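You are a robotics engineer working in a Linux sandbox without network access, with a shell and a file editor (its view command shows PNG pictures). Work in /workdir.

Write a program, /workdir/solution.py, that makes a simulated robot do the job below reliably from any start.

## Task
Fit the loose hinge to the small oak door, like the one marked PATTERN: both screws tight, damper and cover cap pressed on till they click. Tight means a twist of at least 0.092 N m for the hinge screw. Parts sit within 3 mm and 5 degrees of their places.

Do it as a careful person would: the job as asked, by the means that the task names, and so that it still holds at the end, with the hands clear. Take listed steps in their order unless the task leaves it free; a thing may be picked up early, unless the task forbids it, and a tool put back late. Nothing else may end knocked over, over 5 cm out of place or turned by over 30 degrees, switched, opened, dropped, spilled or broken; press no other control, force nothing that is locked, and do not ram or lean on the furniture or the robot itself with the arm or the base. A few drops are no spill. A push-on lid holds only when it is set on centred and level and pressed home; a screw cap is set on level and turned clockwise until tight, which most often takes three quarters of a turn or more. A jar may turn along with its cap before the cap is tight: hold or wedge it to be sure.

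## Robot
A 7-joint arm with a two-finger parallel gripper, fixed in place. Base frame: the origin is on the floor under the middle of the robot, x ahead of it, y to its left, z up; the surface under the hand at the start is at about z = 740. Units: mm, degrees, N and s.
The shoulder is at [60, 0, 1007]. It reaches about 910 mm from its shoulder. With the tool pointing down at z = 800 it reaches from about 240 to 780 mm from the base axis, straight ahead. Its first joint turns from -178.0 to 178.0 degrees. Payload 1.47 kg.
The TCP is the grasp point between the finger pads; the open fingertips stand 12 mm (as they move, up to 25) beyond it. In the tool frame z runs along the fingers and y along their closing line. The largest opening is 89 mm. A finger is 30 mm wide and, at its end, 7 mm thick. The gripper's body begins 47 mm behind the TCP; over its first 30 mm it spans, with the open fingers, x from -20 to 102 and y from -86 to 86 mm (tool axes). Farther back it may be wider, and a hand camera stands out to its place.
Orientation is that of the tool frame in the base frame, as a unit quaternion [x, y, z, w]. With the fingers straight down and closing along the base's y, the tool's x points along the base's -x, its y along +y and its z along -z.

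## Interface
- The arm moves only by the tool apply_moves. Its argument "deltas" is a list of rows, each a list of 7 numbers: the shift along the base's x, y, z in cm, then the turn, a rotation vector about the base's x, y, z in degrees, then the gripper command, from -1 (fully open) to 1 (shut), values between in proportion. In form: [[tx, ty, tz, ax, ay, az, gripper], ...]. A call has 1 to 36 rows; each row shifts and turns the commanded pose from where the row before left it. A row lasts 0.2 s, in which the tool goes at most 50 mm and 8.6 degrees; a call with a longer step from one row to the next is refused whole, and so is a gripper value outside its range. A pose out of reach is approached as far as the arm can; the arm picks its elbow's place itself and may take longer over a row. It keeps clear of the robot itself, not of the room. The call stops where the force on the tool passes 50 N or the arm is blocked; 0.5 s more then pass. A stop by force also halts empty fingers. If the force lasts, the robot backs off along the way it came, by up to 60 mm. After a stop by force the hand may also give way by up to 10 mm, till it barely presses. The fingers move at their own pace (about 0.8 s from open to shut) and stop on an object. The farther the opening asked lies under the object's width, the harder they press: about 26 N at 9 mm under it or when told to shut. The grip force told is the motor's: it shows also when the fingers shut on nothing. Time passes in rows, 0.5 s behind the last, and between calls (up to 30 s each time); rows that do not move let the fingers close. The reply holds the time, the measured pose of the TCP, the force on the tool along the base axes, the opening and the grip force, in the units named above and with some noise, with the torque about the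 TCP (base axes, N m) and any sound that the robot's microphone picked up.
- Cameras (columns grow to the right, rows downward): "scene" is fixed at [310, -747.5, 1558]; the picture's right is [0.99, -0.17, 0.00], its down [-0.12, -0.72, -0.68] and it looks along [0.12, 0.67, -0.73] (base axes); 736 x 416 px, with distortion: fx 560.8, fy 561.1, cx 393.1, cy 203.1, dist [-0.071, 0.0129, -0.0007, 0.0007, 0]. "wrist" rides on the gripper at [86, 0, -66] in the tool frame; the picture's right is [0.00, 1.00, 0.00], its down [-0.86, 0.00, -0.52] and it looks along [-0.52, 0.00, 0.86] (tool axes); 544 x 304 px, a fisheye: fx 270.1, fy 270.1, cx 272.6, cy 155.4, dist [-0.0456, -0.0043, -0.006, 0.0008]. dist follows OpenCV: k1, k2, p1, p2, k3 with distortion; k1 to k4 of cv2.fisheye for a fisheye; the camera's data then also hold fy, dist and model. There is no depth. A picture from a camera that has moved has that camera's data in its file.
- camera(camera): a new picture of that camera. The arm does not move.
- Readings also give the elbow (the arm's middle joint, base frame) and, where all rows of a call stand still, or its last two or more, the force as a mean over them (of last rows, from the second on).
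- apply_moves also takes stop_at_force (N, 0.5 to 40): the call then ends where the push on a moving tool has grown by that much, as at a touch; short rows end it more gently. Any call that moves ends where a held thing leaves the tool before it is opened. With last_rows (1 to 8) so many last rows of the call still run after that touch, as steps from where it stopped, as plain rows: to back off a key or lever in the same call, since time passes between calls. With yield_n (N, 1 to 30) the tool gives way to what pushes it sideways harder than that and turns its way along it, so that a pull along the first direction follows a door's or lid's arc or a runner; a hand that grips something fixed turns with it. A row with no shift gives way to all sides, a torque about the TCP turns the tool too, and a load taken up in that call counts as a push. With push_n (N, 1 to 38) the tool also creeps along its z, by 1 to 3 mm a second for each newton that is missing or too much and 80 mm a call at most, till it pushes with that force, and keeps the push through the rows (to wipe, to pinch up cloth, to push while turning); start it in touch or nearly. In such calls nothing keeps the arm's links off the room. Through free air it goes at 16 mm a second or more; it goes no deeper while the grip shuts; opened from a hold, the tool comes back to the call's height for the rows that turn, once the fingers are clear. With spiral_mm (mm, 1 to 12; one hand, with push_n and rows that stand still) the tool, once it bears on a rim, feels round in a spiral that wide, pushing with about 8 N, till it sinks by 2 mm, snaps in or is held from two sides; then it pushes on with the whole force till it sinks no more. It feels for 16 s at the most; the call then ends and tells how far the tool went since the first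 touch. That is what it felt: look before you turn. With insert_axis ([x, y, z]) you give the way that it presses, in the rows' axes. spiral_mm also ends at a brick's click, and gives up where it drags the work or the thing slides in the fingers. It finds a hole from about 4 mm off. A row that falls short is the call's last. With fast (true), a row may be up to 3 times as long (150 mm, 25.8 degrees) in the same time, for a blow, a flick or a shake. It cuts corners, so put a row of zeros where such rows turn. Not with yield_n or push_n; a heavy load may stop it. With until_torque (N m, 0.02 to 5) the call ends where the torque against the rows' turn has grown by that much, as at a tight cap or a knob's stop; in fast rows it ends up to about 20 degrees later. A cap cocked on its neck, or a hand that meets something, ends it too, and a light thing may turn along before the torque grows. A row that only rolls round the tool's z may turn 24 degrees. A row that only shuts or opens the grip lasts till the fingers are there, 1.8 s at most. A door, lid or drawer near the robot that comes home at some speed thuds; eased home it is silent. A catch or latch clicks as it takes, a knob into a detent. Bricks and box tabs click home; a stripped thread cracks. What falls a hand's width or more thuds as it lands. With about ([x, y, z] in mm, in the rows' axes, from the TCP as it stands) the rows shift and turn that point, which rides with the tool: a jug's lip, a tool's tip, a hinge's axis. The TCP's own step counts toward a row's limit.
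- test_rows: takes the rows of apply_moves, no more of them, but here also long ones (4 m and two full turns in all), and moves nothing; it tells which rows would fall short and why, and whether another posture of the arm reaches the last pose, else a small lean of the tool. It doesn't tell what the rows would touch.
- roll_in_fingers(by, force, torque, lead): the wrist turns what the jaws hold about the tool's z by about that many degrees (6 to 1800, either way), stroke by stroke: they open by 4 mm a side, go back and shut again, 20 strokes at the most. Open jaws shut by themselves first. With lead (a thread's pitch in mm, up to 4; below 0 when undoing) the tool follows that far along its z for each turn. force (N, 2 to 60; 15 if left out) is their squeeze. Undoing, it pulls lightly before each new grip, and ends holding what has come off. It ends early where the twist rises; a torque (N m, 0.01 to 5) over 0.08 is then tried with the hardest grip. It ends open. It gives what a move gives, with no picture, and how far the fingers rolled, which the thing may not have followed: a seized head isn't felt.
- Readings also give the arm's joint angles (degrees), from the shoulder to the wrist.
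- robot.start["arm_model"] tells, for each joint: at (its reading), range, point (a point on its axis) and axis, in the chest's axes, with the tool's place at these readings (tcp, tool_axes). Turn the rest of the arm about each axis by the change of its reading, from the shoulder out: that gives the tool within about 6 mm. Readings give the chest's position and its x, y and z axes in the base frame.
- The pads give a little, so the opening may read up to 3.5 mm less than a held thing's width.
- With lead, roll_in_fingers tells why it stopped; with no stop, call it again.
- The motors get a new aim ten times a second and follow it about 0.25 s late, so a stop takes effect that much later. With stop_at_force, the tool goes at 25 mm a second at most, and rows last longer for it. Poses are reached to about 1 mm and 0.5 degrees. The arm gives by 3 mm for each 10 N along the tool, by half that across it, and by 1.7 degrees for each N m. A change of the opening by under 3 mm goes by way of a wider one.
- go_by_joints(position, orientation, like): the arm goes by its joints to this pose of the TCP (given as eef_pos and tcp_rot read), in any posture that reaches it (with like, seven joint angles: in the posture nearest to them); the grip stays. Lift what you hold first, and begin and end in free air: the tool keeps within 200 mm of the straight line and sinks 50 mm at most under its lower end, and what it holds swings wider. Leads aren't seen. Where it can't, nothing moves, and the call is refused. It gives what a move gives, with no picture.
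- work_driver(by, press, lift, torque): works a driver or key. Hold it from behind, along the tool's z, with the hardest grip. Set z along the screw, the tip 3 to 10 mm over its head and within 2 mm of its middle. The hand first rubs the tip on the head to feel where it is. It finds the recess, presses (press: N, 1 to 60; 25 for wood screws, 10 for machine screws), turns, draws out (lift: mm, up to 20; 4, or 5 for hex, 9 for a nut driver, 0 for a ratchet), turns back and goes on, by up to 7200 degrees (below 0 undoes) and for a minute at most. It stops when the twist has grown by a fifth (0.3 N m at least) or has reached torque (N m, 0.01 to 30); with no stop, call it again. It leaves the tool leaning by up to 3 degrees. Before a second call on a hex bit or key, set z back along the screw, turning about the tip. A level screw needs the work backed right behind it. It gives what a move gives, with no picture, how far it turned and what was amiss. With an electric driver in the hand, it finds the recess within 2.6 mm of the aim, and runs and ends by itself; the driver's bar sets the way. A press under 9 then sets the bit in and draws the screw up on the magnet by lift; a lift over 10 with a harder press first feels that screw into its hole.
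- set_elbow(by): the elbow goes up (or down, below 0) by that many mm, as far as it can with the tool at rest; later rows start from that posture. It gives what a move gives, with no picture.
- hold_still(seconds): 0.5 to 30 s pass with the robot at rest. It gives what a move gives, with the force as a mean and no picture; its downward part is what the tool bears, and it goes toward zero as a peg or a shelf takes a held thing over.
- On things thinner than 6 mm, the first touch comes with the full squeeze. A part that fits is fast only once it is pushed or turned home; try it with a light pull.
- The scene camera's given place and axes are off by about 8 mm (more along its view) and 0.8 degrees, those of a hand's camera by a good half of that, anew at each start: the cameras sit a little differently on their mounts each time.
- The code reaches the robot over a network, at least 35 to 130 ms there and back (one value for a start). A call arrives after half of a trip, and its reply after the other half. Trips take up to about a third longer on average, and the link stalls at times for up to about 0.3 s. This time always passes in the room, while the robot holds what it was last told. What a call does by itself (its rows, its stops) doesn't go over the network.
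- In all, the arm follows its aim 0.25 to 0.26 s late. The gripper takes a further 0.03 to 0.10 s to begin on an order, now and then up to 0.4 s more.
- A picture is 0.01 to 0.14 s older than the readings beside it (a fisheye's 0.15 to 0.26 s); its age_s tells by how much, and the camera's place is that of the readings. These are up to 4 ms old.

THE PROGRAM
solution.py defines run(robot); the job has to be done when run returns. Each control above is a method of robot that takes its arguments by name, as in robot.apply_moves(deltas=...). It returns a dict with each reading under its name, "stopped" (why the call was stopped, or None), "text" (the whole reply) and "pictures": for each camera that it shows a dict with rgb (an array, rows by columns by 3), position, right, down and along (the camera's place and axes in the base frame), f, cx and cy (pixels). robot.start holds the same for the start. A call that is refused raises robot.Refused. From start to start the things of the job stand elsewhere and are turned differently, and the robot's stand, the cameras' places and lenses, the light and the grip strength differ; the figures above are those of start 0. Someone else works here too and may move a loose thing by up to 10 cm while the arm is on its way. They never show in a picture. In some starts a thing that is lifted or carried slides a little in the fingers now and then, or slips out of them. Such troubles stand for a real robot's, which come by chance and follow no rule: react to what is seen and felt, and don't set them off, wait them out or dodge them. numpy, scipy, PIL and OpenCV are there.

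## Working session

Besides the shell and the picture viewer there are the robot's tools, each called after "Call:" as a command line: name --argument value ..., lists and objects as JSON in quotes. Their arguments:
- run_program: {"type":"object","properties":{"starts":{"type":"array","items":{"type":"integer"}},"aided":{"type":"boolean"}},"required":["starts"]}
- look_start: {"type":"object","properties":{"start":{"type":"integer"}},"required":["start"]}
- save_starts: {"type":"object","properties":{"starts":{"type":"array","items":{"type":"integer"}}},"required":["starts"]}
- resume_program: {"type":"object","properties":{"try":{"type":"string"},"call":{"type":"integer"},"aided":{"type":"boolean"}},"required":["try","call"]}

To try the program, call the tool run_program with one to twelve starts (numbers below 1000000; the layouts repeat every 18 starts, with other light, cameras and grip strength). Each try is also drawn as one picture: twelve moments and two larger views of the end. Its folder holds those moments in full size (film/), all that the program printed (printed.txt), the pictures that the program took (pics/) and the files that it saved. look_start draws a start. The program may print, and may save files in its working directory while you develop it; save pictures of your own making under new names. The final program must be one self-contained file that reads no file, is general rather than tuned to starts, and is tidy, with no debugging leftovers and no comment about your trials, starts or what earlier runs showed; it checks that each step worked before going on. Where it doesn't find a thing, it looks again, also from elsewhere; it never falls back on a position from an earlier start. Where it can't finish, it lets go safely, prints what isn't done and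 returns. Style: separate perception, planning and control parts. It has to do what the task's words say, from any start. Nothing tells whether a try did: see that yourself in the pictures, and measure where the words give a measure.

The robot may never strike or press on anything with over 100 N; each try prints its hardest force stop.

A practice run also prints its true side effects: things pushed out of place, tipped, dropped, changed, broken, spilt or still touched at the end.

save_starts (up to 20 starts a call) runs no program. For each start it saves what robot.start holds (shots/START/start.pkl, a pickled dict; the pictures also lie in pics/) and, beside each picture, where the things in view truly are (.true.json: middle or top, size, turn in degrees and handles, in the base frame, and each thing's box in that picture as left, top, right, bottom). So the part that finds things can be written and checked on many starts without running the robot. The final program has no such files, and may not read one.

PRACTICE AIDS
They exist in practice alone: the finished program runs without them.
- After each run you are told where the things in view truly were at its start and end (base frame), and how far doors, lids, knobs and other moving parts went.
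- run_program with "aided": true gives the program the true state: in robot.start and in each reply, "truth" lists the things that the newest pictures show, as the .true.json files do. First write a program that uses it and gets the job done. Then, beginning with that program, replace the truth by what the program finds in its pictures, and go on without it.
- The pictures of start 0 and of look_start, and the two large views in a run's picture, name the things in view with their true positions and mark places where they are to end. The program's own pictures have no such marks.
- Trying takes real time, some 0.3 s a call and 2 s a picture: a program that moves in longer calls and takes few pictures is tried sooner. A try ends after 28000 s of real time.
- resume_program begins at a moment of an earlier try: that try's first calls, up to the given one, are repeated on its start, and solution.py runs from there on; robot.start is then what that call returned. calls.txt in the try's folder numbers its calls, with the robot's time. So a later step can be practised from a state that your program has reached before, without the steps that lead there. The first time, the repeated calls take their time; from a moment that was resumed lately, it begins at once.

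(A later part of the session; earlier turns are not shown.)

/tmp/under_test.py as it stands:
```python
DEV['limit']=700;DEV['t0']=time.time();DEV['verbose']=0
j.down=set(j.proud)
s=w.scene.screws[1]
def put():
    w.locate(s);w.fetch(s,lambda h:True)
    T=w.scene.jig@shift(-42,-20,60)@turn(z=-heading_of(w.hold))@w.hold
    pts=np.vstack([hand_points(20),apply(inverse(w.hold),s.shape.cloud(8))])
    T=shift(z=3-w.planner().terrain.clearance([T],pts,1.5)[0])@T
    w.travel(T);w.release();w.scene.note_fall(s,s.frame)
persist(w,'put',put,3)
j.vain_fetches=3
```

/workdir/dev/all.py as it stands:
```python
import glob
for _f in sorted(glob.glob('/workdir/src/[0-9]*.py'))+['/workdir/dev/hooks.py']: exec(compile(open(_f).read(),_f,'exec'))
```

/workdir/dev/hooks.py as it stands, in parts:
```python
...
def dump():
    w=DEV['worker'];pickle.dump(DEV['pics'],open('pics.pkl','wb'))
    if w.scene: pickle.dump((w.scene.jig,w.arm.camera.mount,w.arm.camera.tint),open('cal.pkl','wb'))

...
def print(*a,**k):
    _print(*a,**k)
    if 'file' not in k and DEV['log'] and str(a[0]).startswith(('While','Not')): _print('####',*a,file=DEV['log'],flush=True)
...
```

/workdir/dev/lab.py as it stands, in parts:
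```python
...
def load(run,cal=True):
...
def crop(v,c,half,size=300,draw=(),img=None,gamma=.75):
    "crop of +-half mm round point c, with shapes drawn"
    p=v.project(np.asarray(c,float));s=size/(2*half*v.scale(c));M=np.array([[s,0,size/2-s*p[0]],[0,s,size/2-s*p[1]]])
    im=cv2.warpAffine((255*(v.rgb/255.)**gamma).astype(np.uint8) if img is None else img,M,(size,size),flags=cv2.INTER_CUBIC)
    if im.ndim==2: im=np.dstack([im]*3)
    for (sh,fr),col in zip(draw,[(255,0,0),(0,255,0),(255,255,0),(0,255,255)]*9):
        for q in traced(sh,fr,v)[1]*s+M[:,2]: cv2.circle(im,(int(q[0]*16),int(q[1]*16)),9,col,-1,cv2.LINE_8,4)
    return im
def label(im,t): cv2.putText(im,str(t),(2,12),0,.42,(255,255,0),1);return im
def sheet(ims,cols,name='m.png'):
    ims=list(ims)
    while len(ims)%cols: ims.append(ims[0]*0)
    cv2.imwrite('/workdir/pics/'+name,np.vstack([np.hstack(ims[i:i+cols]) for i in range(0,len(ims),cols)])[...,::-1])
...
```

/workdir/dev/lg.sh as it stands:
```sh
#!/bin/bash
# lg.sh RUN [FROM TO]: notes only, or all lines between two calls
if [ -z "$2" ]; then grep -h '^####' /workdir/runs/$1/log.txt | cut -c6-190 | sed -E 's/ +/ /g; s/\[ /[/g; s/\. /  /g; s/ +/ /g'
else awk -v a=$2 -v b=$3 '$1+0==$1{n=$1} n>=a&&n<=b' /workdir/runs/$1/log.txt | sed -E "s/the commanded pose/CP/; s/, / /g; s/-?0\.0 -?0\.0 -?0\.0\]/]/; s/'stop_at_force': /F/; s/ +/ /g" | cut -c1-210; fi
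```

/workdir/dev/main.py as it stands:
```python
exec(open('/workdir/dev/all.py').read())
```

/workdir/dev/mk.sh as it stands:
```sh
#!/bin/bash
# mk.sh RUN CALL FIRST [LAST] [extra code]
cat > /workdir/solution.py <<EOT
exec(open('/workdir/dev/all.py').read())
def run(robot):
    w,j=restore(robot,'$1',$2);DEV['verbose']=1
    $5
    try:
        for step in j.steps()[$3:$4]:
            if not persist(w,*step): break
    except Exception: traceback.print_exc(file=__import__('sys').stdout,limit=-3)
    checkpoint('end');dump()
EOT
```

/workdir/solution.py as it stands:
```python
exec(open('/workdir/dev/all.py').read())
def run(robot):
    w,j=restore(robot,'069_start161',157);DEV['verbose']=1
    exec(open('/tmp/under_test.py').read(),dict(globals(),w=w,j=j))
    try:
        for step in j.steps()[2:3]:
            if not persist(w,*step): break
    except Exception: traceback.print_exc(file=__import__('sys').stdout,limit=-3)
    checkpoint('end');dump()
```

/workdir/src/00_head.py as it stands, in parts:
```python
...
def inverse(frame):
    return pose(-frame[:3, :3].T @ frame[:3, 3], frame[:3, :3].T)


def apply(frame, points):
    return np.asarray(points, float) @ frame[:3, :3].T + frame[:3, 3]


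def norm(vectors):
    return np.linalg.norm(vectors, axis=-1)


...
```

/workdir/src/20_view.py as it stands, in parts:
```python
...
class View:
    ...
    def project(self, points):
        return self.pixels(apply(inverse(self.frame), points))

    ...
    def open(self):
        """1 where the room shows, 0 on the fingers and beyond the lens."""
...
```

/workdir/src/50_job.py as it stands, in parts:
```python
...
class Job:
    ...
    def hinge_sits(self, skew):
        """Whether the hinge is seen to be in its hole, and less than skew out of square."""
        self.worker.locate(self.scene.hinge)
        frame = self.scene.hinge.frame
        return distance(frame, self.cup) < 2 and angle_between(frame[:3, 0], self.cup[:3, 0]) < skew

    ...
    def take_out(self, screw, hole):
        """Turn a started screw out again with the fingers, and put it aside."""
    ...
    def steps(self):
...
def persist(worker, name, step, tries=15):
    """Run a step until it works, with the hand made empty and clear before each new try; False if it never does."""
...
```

Call:
resume_program --try "069_start161" --call 157 --aided true

```text
start 161: the program ran to its end; ended at 942 s after 305 calls; force stops 0; side effects: none; picture: runs/073_start161/film.png
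truly, at the start (base frame, mm): loose cup hinge middle [794.0, 131.0, 751.0], turned 122.0 degrees; hinge screw middle [435.0, -378.0, 748.0], turned -118.0 degrees; hinge screw middle [462.0, -380.0, 748.0], turned 162.0 degrees; clip-on damper middle [465.0, 101.0, 750.0], turned -150.0 degrees; hinge cover cap middle [509.0, 207.0, 746.0], turned -30.0 degrees; orange cross screwdriver middle [589.0, -305.0, 833.0], turned 0.0 degrees; yellow plug middle [562.0, -391.0, 746.0], turned -176.0 degrees; red plug middle [563.0, -450.0, 746.0], turned -135.0 degrees
truly, at the end (base frame, mm): loose cup hinge middle [518.0, -173.0, 776.0], turned -92.0 degrees; hinge screw middle [560.0, -199.0, 771.0], turned -117.0 degrees; hinge screw middle [561.0, -151.0, 771.0], turned 118.0 degrees; clip-on damper middle [465.0, 101.0, 750.0], turned -150.0 degrees; hinge cover cap middle [509.0, 207.0, 746.0], turned -30.0 degrees; orange cross screwdriver middle [589.0, -305.0, 833.0], turned 0.0 degrees; yellow plug middle [562.0, -391.0, 746.0], turned -176.0 degrees; red plug middle [563.0, -450.0, 746.0], turned -135.0 degrees; red link lead middle [505.0, -562.0, 743.0]
While trying to set the second screw: the screw is no longer where it was.
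```

```bash
cd /workdir; dev/lg.sh 073_start161 | grep -v "grip screw None" | cut -c1-130 | head -50; cp dev/main.py solution.py
```

```text
[157] == put clock 286.9 real 0
[170] examine screw at [-120 -204 8.] 2.00 [-0 0 0.] mid [-119.1 -203.7 8.3] true [-119 -202.8 7.9] yaw -118 tilt 0
[170] grip screw (array([4.2, -4.2, 18.5, -45 , 0 , -0 ]), 9, 12, -10)
[174] shows screw True 0.60 mid [-119.1 -203.7 8.3] true [-119 -202.8 7.9] yaw -118 tilt 0
[181] == set the second screw clock 316.9 real 17
[181] finger pitch 0 stroke 135
[214] grip screw (array([5.8, 1.6, 18.5, 15 , 0 , -0 ]), 9, 12, -10)
[219] shows screw False 0.10 mid [6 24 38.3] true [-42.9 -18.8 19.9] yaw -78 tilt 0
[229] examine screw at [6 24 38.] none true [-42.9 -18.8 19.9] yaw -78 tilt 0
[241] cands screw 1.46 [-128 -64 8.] 1.41 [11 26 34.] 0.97 [-72 15 42.] 0.52 [-55 357 4.]
[252] examine screw at [-128 -64 8.] 2.05 [-6 0 0.] mid [-127.3 -63.3 8.3] true [-126.9 -62.8 7.9] yaw -27 tilt 0
While trying to set the second screw: the screw is no longer where it was.
[265] examine hinge at [-36 0 36.] 1.91 [-11.3 -0.1 0.4] mid [-35.1 6.7 36.4] true [-35.9 7.2 35.9] yaw -101 tilt 0
[265] grip hinge (array([-42., 0., 34., 0., 0., -0.]), 18, 16, 6)
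[269] shows hinge True 1.19 mid [-35.1 6.7 36.4] true [-35.9 7.2 35.9] yaw -101 tilt 0
[275] shows hinge True 1.20 mid [-35.9 -0.3 59.1] true [-35.9 -0.8 58.9] yaw -90 tilt 0
[277] lower hinge -0.3 [-0.08 -0.31] 
[291] examine hinge at [-36 -0 36.] 1.93 [-0.1 0.1 0.2] mid [-35.5 -0.3 36.4] true [-35.9 0.2 35.9] yaw -90 tilt 0
[300] examine screw at [-127 -63 8.] 2.07 [6 0 0.] mid [-127.4 -63.1 8.3] true [-126.9 -62.8 7.9] yaw -27 tilt 0
[300] grip screw (array([5.8, -1.6, 18.5, -15 , 0 , -0 ]), 9, 12, -10)
[304] shows screw True 0.48 mid [-127.4 -63.1 8.3] true [-126.9 -62.8 7.9] yaw -27 tilt 0
[311] shows screw True 0.35 mid [6.5 23.4 52 ] true [6.1 24.2 51.9] yaw 77 tilt 2
[313] lower screw 0.8 [-0.38 -0.72] 
[316] bites True
[319] finger pitch 0 stroke 135
[334] proud 3.2
[340] proud 2.3
[351] examine screw at [-43 -20 17.] 2.72 [-0 0 0.] mid [-43.3 -19.6 20.3] true [-42.9 -18.8 19.9] yaw -78 tilt 0
[351] drag screw (0, -86)
[369] examine screw at [-42 -35 20.] 2.06 [-90 80 0.] mid [-44.4 -26.5 15.9] true [-43.9 -26.8 14.9] yaw -12 tilt 79
[369] drag screw (0, -86)
[389] examine screw at [-43 -41 17.] 1.82 [-90 80 0.] mid [-41.7 -48.2 15.9] true [-40.9 -48.8 14.9] yaw -35 tilt 79
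[389] grip screw (array([-21.2, -0 , -2.8, 90 , 0 , -80 ]), 18, 12, 71)
[394] shows screw True 0.38 mid [-41.7 -48.2 15.9] true [-40.9 -48.8 14.9] yaw -35 tilt 79
[401] lower screw 0.1 [-0.06 -0.21] 
[415] examine screw at [-139 -98 4.] 1.72 [144 80 0.] mid [-138.9 -99.4 3.9] true [-139.9 -98.8 2.9] yaw -163 tilt 79
[415] grip screw (array([-18.6, -0 , 15.3, 180 , 20 , -0 ]), 9, 12, 60)
[419] shows screw True 0.27 mid [-138.9 -99.4 3.9] true [-139.9 -98.8 2.9] yaw -163 tilt 79
[429] shows screw True 0.40 mid [6.6 -23.6 51.3] true [6.1 -23.8 51.9] yaw -150 tilt 1
[431] lower screw 1.8 [-0.06 0.01] 
[433] lower screw 1.2 [0.32 0.54] 
[436] bites True
[439] finger pitch 0 stroke 120
[455] proud 4.0
[462] proud 2.2
[462] == end clock 941.5 real 337
```

```bash
cd /workdir; dev/lg.sh 073_start161 181 219 | cut -c1-170; cat > t.py <<'E'
exec(open('dev/lab.py').read())
V,jig=load('runs/073_start161')
ims=[]
for v in V:
    if v.p['call']<232:
        for c in ((6,24,35),(-127,-63,8)):
            c=apply(jig,c);px=v.project(c)
            if 10<px[0]<530 and 5<px[1]<300: ims.append(label(crop(v,c,40,220),v.p['call']))
        print(v.p['call'],[apply(inverse(jig),t['centre']).round() for t in v.truth if 'hinge screw' in t['name']])
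sheet(ims,6)
E
python3 t.py
```

```text
181 316.9 apply 3 [0.0 -0.0 32.0 ] -> [-35.5 -19.4 112.3] hd -0 F [-1.0 -0.3 -0.7] Mz 0.0 gap 18.9 q [-35 14 12 120 -4 47 -20] 
#### [181] == set the second screw clock 316.9 real 17
#### [181] finger pitch 0 stroke 135
182 317.8 apply 1 [0.0 0.0 0.0 ] -> [-35.0 -19.5 112.7] hd -0 F [-0.33 0.19 -0.02] Mz -0.02 gap 15.0 q [-35 14 12 120 -4 47 -20] 
183 319.1 go_by 1 [0 0 0 0 0 0] -> [12.2 24.1 102.5] hd -2 F [-0.1 0.5 0.8] Mz 0.02 gap 15.0 q [-17 20 0 113 0 48 -15] 
184 319.9 apply 1 [0.0 0.0 -25.0 ] -> [12.3 23.2 78.4] hd -2 F [-0.2 -0.1 -0.3] Mz -0.01 gap 15.0 q [-17 22 0 114 0 44 -15] 
185 328.5 apply 36 [-3.5 5.7 -13.4 0.0 0.0 67.5] -> [8.5 28.8 64.3] hd 66 F [0.5 0.0 -0.7] Mz 0.02 gap 15.0 q [-27 23 12 116 -7 42 -77] 
186 330.9 apply 9 [3.5 -5.7 -0.4 0.0 0.0 -67.5] -> [12.1 24.1 63.5] hd -2 F [-0.4 0.1 0.6] Mz 0.02 gap 15.0 q [-16 24 0 114 0 42 -15] 
187 339.4 apply 36 [-1.6 4.3 0.3 0.0 0.0 45.0] -> [10.6 27.5 63.0] hd 43 F [-1.0 -0.8 0.7] Mz -0.01 gap 15.0 q [-23 24 7 115 -4 41 -56] 
188 341.2 apply 6 [1.6 -4.3 -0.2 0.0 0.0 -45.0] -> [12.3 23.5 63.5] hd -2 F [-0.1 0.4 0.7] Mz 0.03 gap 15.0 q [-16 24 0 114 0 42 -15] 
189 349.8 apply 36 [-1.6 4.3 0.3 0.0 0.0 45.0] -> [10.9 27.8 64.2] hd 43 F [0.2 -0.2 0.5] Mz -0.02 gap 15.0 q [-23 23 7 115 -4 42 -56] 
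190 351.6 apply 6 [1.6 -4.3 -0.2 0.0 0.0 -45.0] -> [11.5 24.1 63.3] hd -2 F [0.0 0.5 0.3] Mz -0.02 gap 15.0 q [-16 24 0 115 1 42 -16] 
191 360.0 apply 36 [-1.6 4.3 0.3 0.0 0.0 45.0] -> [10.7 28.1 63.7] hd 43 F [0.0 0.5 0.4] Mz -0.01 gap 15.0 q [-25 24 9 115 -6 42 -55] 
192 361.8 apply 6 [1.6 -4.3 -0.2 0.0 0.0 -45.0] -> [12.0 23.9 63.8] hd -2 F [0.7 0.0 -0.2] Mz -0.03 gap 15.0 q [-18 24 1 114 -1 42 -14] 
193 370.2 apply 36 [-1.6 4.3 0.3 0.0 0.0 45.0] -> [10.2 27.8 63.7] hd 43 F [-0.3 -0.1 0.2] Mz 0.01 gap 15.0 q [-24 24 9 115 -5 42 -56] 
194 372.1 apply 6 [1.6 -4.3 -0.2 0.0 0.0 -45.0] -> [11.9 24.5 64.0] hd -2 F [0.2 0.3 -0.1] Mz 0.0 gap 15.0 q [-17 24 1 114 0 42 -14] 
195 380.5 apply 36 [-1.6 4.3 0.5 0.0 0.0 45.0] -> [10.8 27.9 64.3] hd 43 F [-0.9 -0.5 0.0] Mz 0.02 gap 15.0 q [-26 24 10 115 -6 42 -55] 
196 382.3 apply 6 [1.6 -4.3 -0.2 0.0 0.0 -45.0] -> [11.7 23.9 64.3] hd -2 F [0.2 0.9 1.0] Mz 0.01 gap 15.0 q [-19 24 2 114 -1 42 -14] 
197 390.5 apply 36 [-1.1 3.7 1.0 0.0 0.0 37.5] -> [10.7 27.0 65.2] hd 36 F [0.7 -0.6 -0.2] Mz 0.0 gap 15.0 q [-24 23 8 115 -5 42 -49] 
198 392.1 apply 5 [1.1 -3.7 -0.2 0.0 0.0 -37.5] -> [11.6 23.9 64.1] hd -2 F [-0.6 -0.2 0.2] Mz 0.0 gap 15.0 q [-18 24 2 114 -1 42 -14] 
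199 400.5 apply 36 [-1.1 3.7 1.0 0.0 0.0 37.5] -> [10.7 27.8 65.9] hd 36 F [0.4 -0.8 0.3] Mz -0.02 gap 15.0 q [-25 23 9 115 -6 42 -48] 
200 402.1 apply 5 [1.1 -3.7 -0.2 0.0 0.0 -37.5] -> [11.2 23.2 65.8] hd -2 F [0.3 -0.3 -0.2] Mz 0.03 gap 15.0 q [-19 24 2 114 -2 42 -14] 
201 410.5 apply 36 [-1.1 3.7 1.0 0.0 0.0 37.5] -> [10.6 27.6 66.2] hd 36 F [0.3 0.4 -0.3] Mz 0.01 gap 15.0 q [-24 23 9 115 -5 42 -48] 
202 412.1 apply 5 [1.1 -3.7 -0.2 0.0 0.0 -37.5] -> [11.5 23.8 66.9] hd -2 F [0.9 -0.4 -0.1] Mz -0.01 gap 15.0 q [-19 23 2 114 -1 42 -14] 
203 420.6 apply 36 [-1.1 3.7 1.0 0.0 0.0 37.5] -> [11.6 28.4 66.8] hd 35 F [-0.4 0.2 -0.4] Mz -0.04 gap 15.0 q [-25 23 10 115 -5 42 -48] 
204 422.1 apply 5 [1.1 -3.7 -0.2 0.0 0.0 -37.5] -> [11.4 23.2 67.1] hd -2 F [0.3 0.4 -1.1] Mz -0.02 gap 15.0 q [-19 23 3 114 -2 42 -14] 
205 430.4 apply 36 [-1.1 3.7 1.0 0.0 0.0 37.5] -> [11.0 26.7 66.6] hd 36 F [0.9 -0.1 0.2] Mz 0.0 gap 15.0 q [-26 24 10 114 -6 43 -48] 
206 432.1 apply 5 [1.1 -3.7 -0.2 0.0 0.0 -37.5] -> [11.6 24.3 67.5] hd -2 F [0.1 0.0 0.2] Mz 0.01 gap 15.0 q [-20 23 4 114 -2 43 -13] 
207 440.5 apply 36 [-1.1 3.7 1.0 0.0 0.0 37.5] -> [11.7 28.0 68.0] hd 36 F [-0.6 0.3 0.1] Mz -0.02 gap 15.0 q [-27 24 11 115 -6 43 -47] 
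208 442.1 apply 5 [1.1 -3.7 -0.2 0.0 0.0 -37.5] -> [12.4 24.1 68.8] hd -2 F [0.0 -0.5 0.8] Mz 0.0 gap 15.0 q [-21 23 5 114 -2 42 -13] 
209 450.8 apply 36 [-1.1 3.7 0.5 0.0 0.0 37.5] -> [10.2 27.1 68.3] hd 36 F [-0.8 -0.3 0.1] Mz 0.01 gap 15.0 q [-26 23 10 115 -6 42 -48] 
210 452.4 apply 5 [1.1 -3.7 -0.2 0.0 0.0 -37.5] -> [12.1 23.7 68.0] hd -2 F [-0.1 1.3 -0.3] Mz -0.01 gap 15.0 q [-22 24 6 114 -3 43 -12] 
211 461.1 apply 36 [-1.6 4.3 0.3 0.0 0.0 45.0] -> [11.1 27.5 68.0] hd 43 F [-0.2 0.6 -0.8] Mz 0.0 gap 15.0 q [-28 24 12 115 -7 43 -54] 
212 463.0 apply 6 [1.6 -4.3 -0.2 0.0 0.0 -45.0] -> [11.8 23.6 68.4] hd -2 F [0.1 -0.3 -0.4] Mz 0.02 gap 15.0 q [-21 23 4 114 -2 43 -13] 
213 471.6 apply 36 [-1.6 4.3 0.3 0.0 0.0 45.0] -> [10.6 28.0 68.0] hd 43 F [1.3 -0.1 -0.8] Mz 0.02 gap 15.0 q [-29 23 13 115 -8 42 -54] 
214 473.4 apply 6 [1.6 -4.3 -0.2 0.0 0.0 -45.0] -> [12.0 24.4 66.9] hd -2 F [-0.9 0.5 0.5] Mz -0.02 gap 15.0 q [-22 23 5 114 -3 42 -13] 
#### [214] grip screw (array([ 5.8 1.6 18.5 15. 0. -0. ]) 9 12 -10)
215 475.0 apply 1 [0.0 0.0 0.0 ] -> [12.0 24.3 67.1] hd -2 F [0.0 0.69 0.05] Mz -0.03 gap 20.8 q [-22 23 5 114 -3 42 -13] 
216 475.8 apply 1 [0.0 0.0 25.0 ] -> [12.9 21.8 92.0] hd -2 F [-0.4 0.7 0.5] Mz 0.01 gap 20.8 q [-22 21 5 113 -2 46 -13] 
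217 477.0 go_by 1 [0 0 0 0 0 0] -> [12.0 26.0 95.1] hd 15 F [0.1 -0.1 0.5] Mz 0.02 gap 20.8 q [-16 20 0 114 0 46 -32] 
218 477.8 apply 1 [0.0 0.0 0.0 ] -> [11.9 25.6 95.1] hd 15 F [-0.39 0.32 0.26] Mz 0.0 gap 20.8 q [-16 20 0 114 0 46 -31] 
#### [219] shows screw False 0.10 mid [ 6. 24. 38.3] true [-42.9 -18.8 19.9] yaw -78 tilt 0
162 [array([-119., -203.,    8.]), array([-127.,  -63.,    8.])]
167 [array([-119., -203.,    8.]), array([-127.,  -63.,    8.])]
170 [array([-119., -203.,    8.]), array([-127.,  -63.,    8.])]
174 [array([-119., -203.,    8.]), array([-127.,  -63.,    8.])]
219 [array([-43., -19.,  20.]), array([-127.,  -63.,    8.])]
223 [array([-43., -19.,  20.]), array([-127.,  -63.,    8.])]
226 [array([-43., -19.,  20.]), array([-127.,  -63.,    8.])]
229 [array([-43., -19.,  20.]), array([-127.,  -63.,    8.])]
```

View /workdir/pics/m.png

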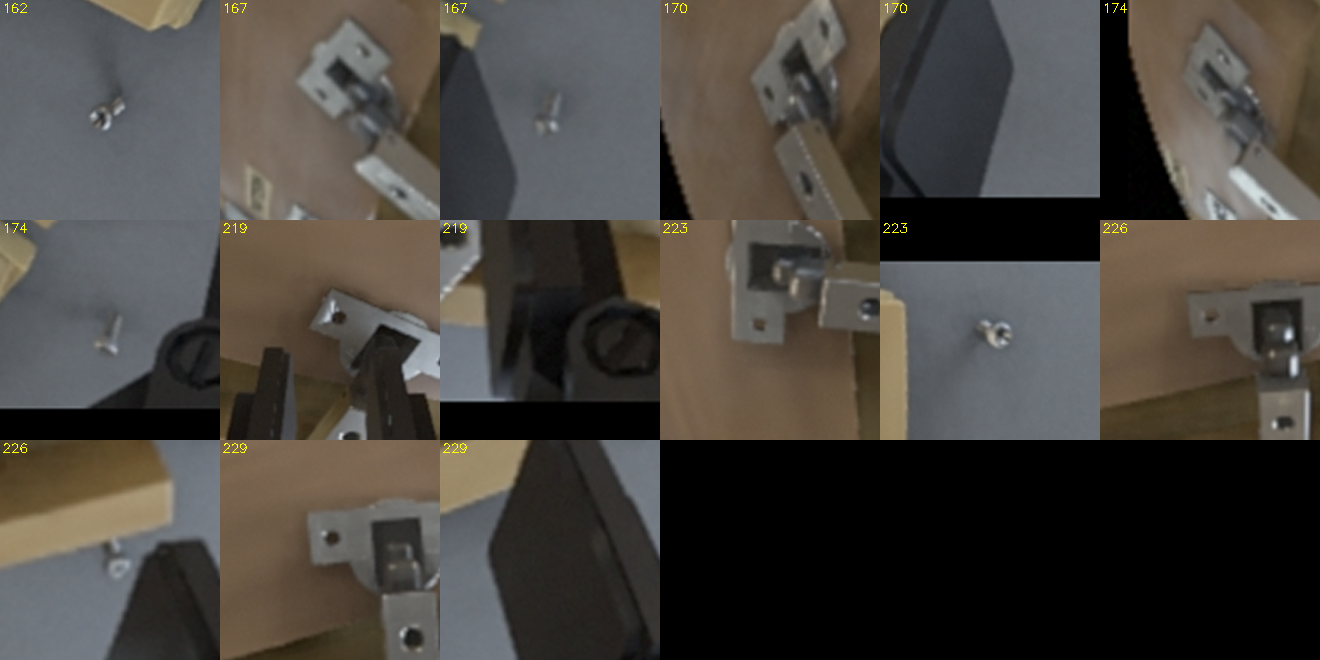

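```bash
cd /workdir; cat > /tmp/under_test.py <<'E'
DEV['limit']=420;DEV['t0']=time.time();DEV['verbose']=0
persist(w,*j.steps()[1])
s=w.scene.screws[0]
persist(w,'out',lambda:j.take_out(s,j.holes[s]),1)
print(j.hinge_sits(180))
E
dev/mk.sh 069_start161 94 2 2 "exec(open('/tmp/under_test.py').read(),dict(globals(),w=w,j=j))"
```

```text
(no output)
```

Call:
resume_program --try "069_start161" --call 94 --aided true

```text
start 161: the program crashed; ended at 794 s after 500 calls; force stops 0; side effects: none; picture: runs/074_start161/film.png
truly, at the start (base frame, mm): loose cup hinge middle [794.0, 131.0, 751.0], turned 122.0 degrees; hinge screw middle [435.0, -378.0, 748.0], turned -118.0 degrees; hinge screw middle [462.0, -380.0, 748.0], turned 162.0 degrees; clip-on damper middle [465.0, 101.0, 750.0], turned -150.0 degrees; hinge cover cap middle [509.0, 207.0, 746.0], turned -30.0 degrees; orange cross screwdriver middle [589.0, -305.0, 833.0], turned 0.0 degrees; yellow plug middle [562.0, -391.0, 746.0], turned -176.0 degrees; red plug middle [563.0, -450.0, 746.0], turned -135.0 degrees
truly, at the end (base frame, mm): loose cup hinge middle [518.0, -175.0, 776.0], turned -90.0 degrees; hinge screw middle [435.0, -378.0, 748.0], turned -118.0 degrees; hinge screw middle [507.0, -150.0, 755.0], turned 95.0 degrees; clip-on damper middle [465.0, 101.0, 750.0], turned -150.0 degrees; hinge cover cap middle [509.0, 207.0, 746.0], turned -30.0 degrees; orange cross screwdriver middle [589.0, -305.0, 833.0], turned 0.0 degrees; yellow plug middle [562.0, -391.0, 746.0], turned -176.0 degrees; red plug middle [563.0, -450.0, 746.0], turned -135.0 degrees; red link lead middle [505.0, -562.0, 743.0]
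While trying to set the first screw: it slipped out of the fingers.
While trying to set the first screw: the screw is no longer where it was.
Traceback (most recent call last):
  File "solution.py", line 4, in run
    exec(open('/tmp/under_test.py').read(),dict(globals(),w=w,j=j))
    ~~~~^^^^^^^^^^^^^^^^^^^^^^^^^^^^^^^^^^^^^^^^^^^^^^^^^^^^^^^^^^^
  File "<string>", line 2, in <module>
  File "/workdir/dev/hooks.py", line 79, in persist
    return _persist(w,name,*a)
  File "/workdir/src/50_job.py", line 265, in persist
    step()
    ~~~~^^
  File "/workdir/src/50_job.py", line 172, in set_screws
    self.start_screw(screw, self.holes[screw])
    ~~~~~~~~~~~~~~~~^^^^^^^^^^^^^^^^^^^^^^^^^^
  File "/workdir/src/50_job.py", line 78, in start_screw
    worker.locate(screw)
    ~~~~~~~~~~~~~^^^^^^^
  File "/workdir/src/41_worker.py", line 78, in locate
    views = self.look_at(point, 150 + thing.shape.size / 3, 3)
  File "/workdir/src/41_worker.py", line 34, in look_at
    self.travel(tool)
    ~~~~~~~~~~~^^^^^^
  File "/workdir/src/41_worker.py", line 28, in travel
    arm.swing(*route)
    ~~~~~~~~~^^^^^^^^
  File "/workdir/src/40_arm.py", line 81, in swing
    self._take(self.robot.go_by_joints(position=path[-1][:3, 3].tolist(), like=postures[-1].tolist(),
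               ~~~~~~~~~~~~~~~~~~~~~~~^^^^^^^^^^^^^^^^^^^^^^^^^^^^^^^^^^^^^^^^^^^^^^^^^^^^^^^^^^^^^^^
  File "/workdir/dev/hooks.py", line 18, in call
    if time.time()-DEV['t0']>DEV.get('limit',2700): raise KeyError('dev time limit')
                                                    ^^^^^^^^^^^^^^^^^^^^^^^^^^^^^^^^
KeyError: 'dev time limit'
```

```bash
cd /workdir; dev/lg.sh 074_start161 | grep -v "grip screw None" | cut -c1-130 | head -50; cp dev/main.py solution.py
```

```text
[94] == set the first screw clock 145.9 real 0
[105] examine hinge at [-36 0 36.] 1.94 [-0.2 0.1 0.3] mid [-35.6 0.3 36.4] true [-35.9 0.2 35.9] yaw -90 tilt 0
[114] examine screw at [-94 -205 8.] 2.10 [-3 0 0.] mid [-92.5 -205.8 8.3] true [-92 -204.8 7.9] yaw 162 tilt 0
[114] grip screw (array([6 , 0 , 18.5, 0 , 0 , -0 ]), 9, 12, -10)
[118] shows screw True 0.52 mid [-92.5 -205.8 8.3] true [-92 -204.8 7.9] yaw 162 tilt 0
While trying to set the first screw: it slipped out of the fingers.
[137] examine hinge at [-36 0 36.] 1.93 [-0.2 -0.1 0.2] mid [-35.7 0.4 36.2] true [-35.9 0.2 35.9] yaw -90 tilt 0
[146] examine screw at [6 24 38.] 1.05 [-174 80 0.] mid [7.9 27.8 34.3] true [-46.9 25.2 14.9] yaw 95 tilt 79
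[158] cands screw 1.01 [6 28 34.] 0.85 [5 -27 34.]
[167] examine screw at [6 28 34.] 1.10 [180 80 0.] mid [5.6 28.2 34.3] true [-46.9 25.2 14.9] yaw 95 tilt 79
[182] examine screw at [5 -27 34.] 1.04 [-177 80 0.] mid [7 -27.7 34.3] true [-46.9 25.2 14.9] yaw 95 tilt 79
[212] cands screw 0.83 [8 28 34.] 0.70 [-47 24 16.] 0.67 [4 -27 34.] 0.37 [460 409 4.]
[222] examine screw at [8 28 34.] 1.21 [-177 80 0.] mid [7.9 27.9 34.3] true [-46.9 25.2 14.9] yaw 95 tilt 79
[231] examine screw at [-47 24 16.] 1.12 [-177 80 0.] mid [-46.8 25.2 15.9] true [-46.9 25.2 14.9] yaw 95 tilt 79
[244] examine screw at [3 -27 34.] 0.93 [176 80 0.] mid [7 -26.3 34.3] true [-46.9 25.2 14.9] yaw 95 tilt 79
[253] examine screw at [460 409 4.] none true [-46.9 25.2 14.9] yaw 95 tilt 79
[285] cands screw 0.85 [-46 24 16.] 0.81 [7 28 34.] 0.70 [5 -27 34.] 0.54 [-56 360 4.]
[295] examine screw at [-46 24 16.] 1.17 [-177 80 0.] mid [-46.4 25.1 15.9] true [-46.9 25.2 14.9] yaw 95 tilt 79
[304] examine screw at [7 28 34.] 1.16 [180 80 0.] mid [6.2 28.2 34.3] true [-46.9 25.2 14.9] yaw 95 tilt 79
[319] examine screw at [5 -27 34.] 1.01 [4 80 -0.] mid [4.8 -27.7 34.3] true [-46.9 25.2 14.9] yaw 95 tilt 79
[330] examine screw at [-57 360 4.] none true [-46.9 25.2 14.9] yaw 95 tilt 79
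[330] grip screw (array([-27.5, -7 , -4.5, -33.2, 77.9, 133 ]), 10, 6, 89)
[336] shows screw False 0.17 mid [7.9 27.9 34.3] true [-46.9 25.2 14.9] yaw 95 tilt 79
[346] examine screw at [8 28 34.] 1.11 [-4 80 0.] mid [7.1 28.5 34.3] true [-46.9 25.2 14.9] yaw 95 tilt 79
[358] cands screw 1.01 [6 28 34.] 0.83 [5 -27 34.]
[367] examine screw at [6 29 34.] 1.16 [-0 80 -0.] mid [6.5 28.1 34.3] true [-46.9 25.2 14.9] yaw 95 tilt 79
[380] examine screw at [5 -27 34.] 1.04 [103 80 0.] mid [-2.6 -16.9 36.8] true [-46.9 25.2 14.9] yaw 95 tilt 79
[410] cands screw 0.92 [7 28 34.] 0.73 [6 -26 34.] 0.51 [464 -213 4.]
[419] examine screw at [7 28 34.] 1.20 [-13 80 0.] mid [6.8 27.9 34.3] true [-46.9 25.2 14.9] yaw 95 tilt 79
[432] examine screw at [6 -26 34.] 1.02 [106 80 0.] mid [-2.3 -16.9 36.8] true [-46.9 25.2 14.9] yaw 95 tilt 79
[441] examine screw at [465 -213 4.] none true [-46.9 25.2 14.9] yaw 95 tilt 79
[471] cands screw 1.03 [-46 24 16.] 0.86 [8 28 34.] 0.77 [-2 -21 34.] 0.60 [-355 -97 4.]
[482] examine screw at [-45 24 16.] 1.13 [-177 80 0.] mid [-46.4 25.1 15.9] true [-46.9 25.2 14.9] yaw 95 tilt 79
[491] examine screw at [8 28 34.] 1.22 [-6 80 0.] mid [6.5 28.3 34.3] true [-46.9 25.2 14.9] yaw 95 tilt 79
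[502] examine screw at [-2 -21 34.] 1.02 [-177 80 0.] mid [7 -27.8 34.3] true [-46.9 25.2 14.9] yaw 95 tilt 79
[511] examine screw at [-355 -97 4.] none true [-119 -202.8 7.9] yaw -118 tilt 0
While trying to set the first screw: the screw is no longer where it was.
[522] examine hinge at [-36 0 36.] 1.94 [-0.3 0.1 0.3] mid [-35.7 0.4 36.2] true [-35.9 0.2 35.9] yaw -90 tilt 0
[531] examine screw at [7 28 34.] 1.13 [-3 80 -0.] mid [6.2 28.3 34.3] true [-46.9 25.2 14.9] yaw 95 tilt 79
[543] cands screw 1.05 [6 28 34.] 0.87 [-3 -20 37.] 0.58 [-55 357 4.]
[552] examine screw at [6 28 34.] 1.17 [-10 80 0.] mid [7.2 28.3 34.3] true [-46.9 25.2 14.9] yaw 95 tilt 79
[563] examine screw at [-3 -19 37.] 1.05 [-0 80 -0.] mid [5.9 -27.8 34.3] true [-46.9 25.2 14.9] yaw 95 tilt 79
[593] cands screw 1.15 [-46 24 16.] 1.03 [7 28 34.] 0.81 [5 -26 34.]
```

```bash
cd /workdir; dev/lg.sh 074_start161 119 127 | cut -c1-200; sed -n '90,200p' src/20_view.py; cat > dev/screwset.py <<'E'
exec(open('/workdir/dev/lab.py').read())
import re,json
from PIL import Image
cases=[]
for run in sorted(glob.glob('runs/0[4-7]*_start*')):
    if not os.path.exists(run+'/log.txt'): continue
    L=[l for l in open(run+'/log.txt') if re.match(r'#### \[\d+\] (examine|cands) screw ',l)]
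    if len(L)<3 and not run.startswith('runs/065'): continue
    if run.startswith('runs/074'):
        st=pickle.load(open('runs/069_start161/state_94.pkl','rb'));jig,mount,tint=st['jig'],st['cam']['mount'],st['cam']['tint']
        calls=[int(l.split()[0]) for l in open(run+'/calls.txt') if 'camera' in l];calls=[c for c in calls if c>94]
        fs=sorted(glob.glob(run+'/pics/*_wrist.png'),key=lambda f:int(f.split('/')[-1].split('_')[0]))[-len(calls):];pics=[]
        for c,f in zip(calls,fs):
            p=json.load(open(f[:-3]+'json'));p['rgb']=np.array(Image.open(f).convert('RGB'));p['call']=c;p['frames']=st['frames'];p['read']=dict(eef_pos=None,finger_gap=89)
            p['truth']=[dict(name='hinge screw',centre=np.array([507.,-150,755]))];p['tag']=['leads'];pics.append(p)
        L=L[1:]
    elif os.path.exists(run+'/pics.pkl') and os.path.exists(run+'/cal.pkl'):
        cal=pickle.load(open(run+'/cal.pkl','rb'))
        if len(cal)<3: continue
        jig,mount,tint=cal;pics=[p for p in pickle.load(open(run+'/pics.pkl','rb')) if p['model']=='fisheye']
    else: continue
    prev=0;seen=[]
    for l in L:
        call=int(re.search(r'\[(\d+)\]',l)[1]);m=re.search(r'at \[(.*?)\]',l)
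        ps=[p for p in pics if p['call']<=call]
        if m: ps=ps[-3:];near=apply(jig,np.array(m[1].split(),float))
        else: ps=[p for p in ps if p['call']>prev][-10:];near=None
        prev=call
        if not ps or 'frames' not in ps[-1]: continue
        T=[np.array(t['centre'],float) for p in ps for t in p['truth'] or [] if 'hinge screw' in t['name']]
        fr=ps[-1]['frames']
        if not T: continue
        d=[99 if f is None else min(norm(apply(f,SCREW.middle)-t) for t in T) for f in fr[3:5]]
        if near is not None:
            dn=[99 if f is None else norm(apply(f,SCREW.middle)-near) for f in fr[3:5]]
            if min(dn)<2: who=int(np.argmin(dn))
        other=fr[4-who];T=[t for t in T if other is None or norm(t-apply(other,SCREW.middle))>6]
        key=(None if near is None else tuple(np.round(near/8)),len(ps),tuple(np.round(T[0]/3)) if T else None)
        if seen.count(key)>=2: continue
        seen.append(key)
        cases.append(dict(run=run[5:],call=call,jig=jig,mount=mount,tint=tint,pics=[{k:v for k,v in p.items() if k not in('truth','frames')} for p in ps],frames=fr,who=who,near=near,true=T[0] if T else None))
pickle.dump(cases,open('/tmp/screwset.pkl','wb'));print(len(cases),sum(c['near'] is None for c in cases))
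E
time python3 dev/screwset.py
```

```text
119 173.1 apply 8 [0.0 0.0 -32.0 ] {F6} -> [-86.0 -206.0 33.5] hd -3 F [0.0 -1.0 0.5] Mz -0.03 gap 20.4 q [-43 32 0 107 0 41 -40] 
120 174.3 apply 1 [0.0 0.0 0.0 ] -> [-86.1 -205.8 33.2] hd -3 F [-0.05 -0.08 -0.09] Mz 0.04 gap 8.8 q [-43 32 0 107 0 41 -40] 
121 175.6 apply 3 [0.0 0.0 12.0 ] -> [-86.6 -205.5 45.4] hd -3 F [-0.6 0.0 0.0] Mz 0.0 gap 8.8 q [-43 30 0 107 0 42 -40] 
122 182.4 apply 31 [91.8 236.5 40.2 -0.1 0.1 98.7] -> [6.0 30.0 84.7] hd 96 F [-0.5 -0.6 0.5] Mz 0.0 gap 0.0 q [-31 21 16 116 -8 45 -106] 
#### While trying to set the first screw: it slipped out of the fingers.
123 183.7 apply 3 [0.0 0.0 0.0 ] -> [5.5 30.1 84.7] hd 96 F [0.01 -0.29 0.04] Mz -0.01 gap 0.0 q [-31 21 16 116 -8 44 -106] 
124 185.0 apply 1 [0.0 0.0 0.0 ] -> [5.5 30.1 84.6] hd 96 F [-0.08 -0.18 -0.14] Mz -0.01 gap 9.0 q [-31 21 16 116 -8 44 -106] 
125 186.0 apply 2 [0.0 0.0 15.0 ] -> [5.0 29.8 100.3] hd 96 F [0.6 0.4 -0.5] Mz 0.03 gap 9.0 q [-31 19 16 115 -7 47 -107] 
126 190.4 go_by 1 [0 0 0 0 0 0] -> [-48.7 -14.9 128.6] hd -102 F [0.6 0.5 0.6] Mz -0.03 gap 9.0 q [-24 7 -1 127 8 41 71] 
127 192.0 apply 1 [0.0 0.0 0.0 ] -> [-48.9 -15.3 128.5] hd -102 F [0.02 0.04 -0.01] Mz 0.01 gap 88.6 q [-24 7 -1 127 8 41 71] 
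        red, green, blue = np.log(blur(self.rgb.astype(np.float32), 0.6) + 12).transpose(2, 0, 1)
        return np.dstack([(red + green + blue) / 3, green - blue, red - green])

    @property
    def true_colours(self):
        return self.colours - self.camera.tint

    @cached_property
    def edges(self):
        """The doubled direction across the edge at each pixel, scaled by how much it stands out from its neighbours."""
        along_x, along_y = (cv2.Scharr(self.colours, -1, *order, scale=1 / 32) for order in ((1, 0), (0, 1)))
        strength = (along_x ** 2 + along_y ** 2).sum(2)
        field = np.dstack([(along_x ** 2 - along_y ** 2).sum(2), 2 * (along_x * along_y).sum(2)])
        return field * (self.open / np.sqrt((strength + 2e-4) * (blur(strength, 2.5) + 4e-4)))[..., None]

    def soft_edges(self, sigma):
        sigma = round(2 * sigma) / 2
        if sigma not in self.softened:
            self.softened[sigma] = blur(self.edges, sigma) * (1 + sigma ** 2) ** 0.5 if sigma else self.edges
        return self.softened[sigma]


def nudge(frame, step, anchor):
    """The frame shifted by step[:3] and turned by step[3:6], along the anchor's axes and about its origin."""
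    return anchor @ pose(step[:3], rot(step[3:6])) @ inverse(anchor) @ frame


def traced(shape, frame, view):
    """The shape's edge points in sight, their pixels and the directions across the edges in the picture."""
    points, directions = shape.outline(apply(inverse(frame), view.eye))
    pixels = view.project(apply(frame, points))
    across = unit(view.project(apply(frame, points + 0.1 * directions)) - pixels) @ [[0, 1], [-1, 0]]
    shown = pick(view.open, pixels) > 0.5
    return points[shown], pixels[shown], across[shown]


def without_edges(view, placed):
    """The view with the edges of the placed shapes blanked out, and the faint ones that are left counted twice."""
    weights = np.full(view.open.shape, 2, np.float32)
    for shape, frame in placed:
        for pixel in traced(replace(shape, spacing=0.5), frame, view)[1]:
            cv2.circle(weights, np.rint(16 * pixel).astype(int), 24, 0, -1, shift=4)
    result = copy(view)
    result.edges, result.softened = view.edges * weights[..., None], {}
    return result


def edge_scores(shape, frames, views, slack=0.0):
    """How well the shape's edges match the pictures, for frames that lie near each other; slack is in mm."""
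    frames = np.asarray(frames)
    middle, total, count = frames[len(frames) // 2], np.zeros(len(frames)), 20
    for view in views:
        points, _, across = traced(shape, middle, view)
        field = view.soft_edges(slack * view.scale(middle[:3, 3]))
        seen = inverse(view.frame) @ frames
        pixels = view.pixels(points @ seen[:, :3, :3].transpose(0, 2, 1) + seen[:, None, :3, 3])
        total += np.einsum("fpk,pk->f", pick(field, pixels), doubled(across))
        count += len(points)
    return total / count


def match_edges(shape, frame, view, reach):
    """For each edge point, the picture's edge within about reach pixels: points, normals, line offsets and weights."""
    points, pixels, across = traced(shape, frame, view)
    steps = np.arange(-2 * reach - 1, 2 * reach + 1.1, 0.5)
    profile = np.einsum("psk,pk->ps", pick(view.edges, pixels[:, None] + steps[:, None] * across[:, None]), doubled(across))
    before, here, after = profile[:, :-4], profile[:, 2:-2], profile[:, 4:]
    peaks = np.minimum(here, 1.2) * (here >= np.maximum(profile[:, 1:-3], profile[:, 3:-1])) * (here > 0.15)
    best = np.arange(len(points)), np.argmax(peaks * np.exp(-0.5 * (steps[2:-2] / reach) ** 2), 1)
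    between = np.clip((after - before) / np.maximum(4 * here - 2 * after - 2 * before, 1e-3), -0.5, 0.5)
    return points, across, (pixels * across).sum(1) + steps[2:-2][best[1]] + between[best], peaks[best]


def align(shape, frame, views, spread, reaches=(4, 3, 2, 1.5, 1, 1), anchor=None, mount_spread=np.zeros(6)):
    """Pull the shape's edges onto those in the pictures, and return its frame.

    The spreads say how far the frame (see nudge) and the camera's mount may be off; the camera takes the better mount.
    """
    anchor = pose(apply(frame, shape.middle)) if anchor is None else anchor
    spread = np.r_[spread, mount_spread]
    free, step = np.flatnonzero(spread), np.zeros(12)

    def seen_as(view, step):
        return nudge(nudge(frame, step, anchor), step[6:], view.frame)

    def errors(step):
        return np.concatenate([(view.project(apply(seen_as(view, step), points)) * across).sum(1) - offsets
                               for view, (points, across, offsets, _) in zip(views, matches)])

    for reach in reaches:
        matches = [match_edges(shape, seen_as(view, step), view, reach) for view in views]
        trust, error = np.concatenate([match[3] for match in matches]), errors(step)
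        slopes = np.stack([(errors(step + 0.01 * np.eye(12)[k]) - error) / 0.01 for k in free], 1)
        change = np.zeros(len(free))
        for _ in range(4):
            weighted = slopes.T * trust / (1 + ((error + slopes @ change) / (0.6 * reach)) ** 2) / 2
            change = -np.linalg.solve(weighted @ slopes + np.diag(spread[free] ** -2.0),
                                      weighted @ error + step[free] / spread[free] ** 2)
        step[free] += change
    views[0].camera.mount = views[0].camera.mount @ inverse(pose(step[6:9], rot(step[9:])))
    return nudge(frame, step, anchor)


def guess_jig(views):
    """The two likeliest frames of the jig, from the colours of its pine frame and its oak door seen from above."""
    cell, half, centre = 6.0, 56, np.array([30.0, 95, 0])
    ground = lattice(*[np.arange(-1200, 1200, cell)] * 2, [TABLE_HEIGHT + 22])[:, :, 0]
    tints, cover = 0, 0.3
    for view in views:
        shown = view.sample(view.open, ground)
        tint = view.sample(blur(view.colours, 1), ground)[..., 1:] * (shown[..., None] * np.float32([1, 1.5]))
431 39
real	0m6.368s
user	0m1.776s
sys	0m2.114s
```

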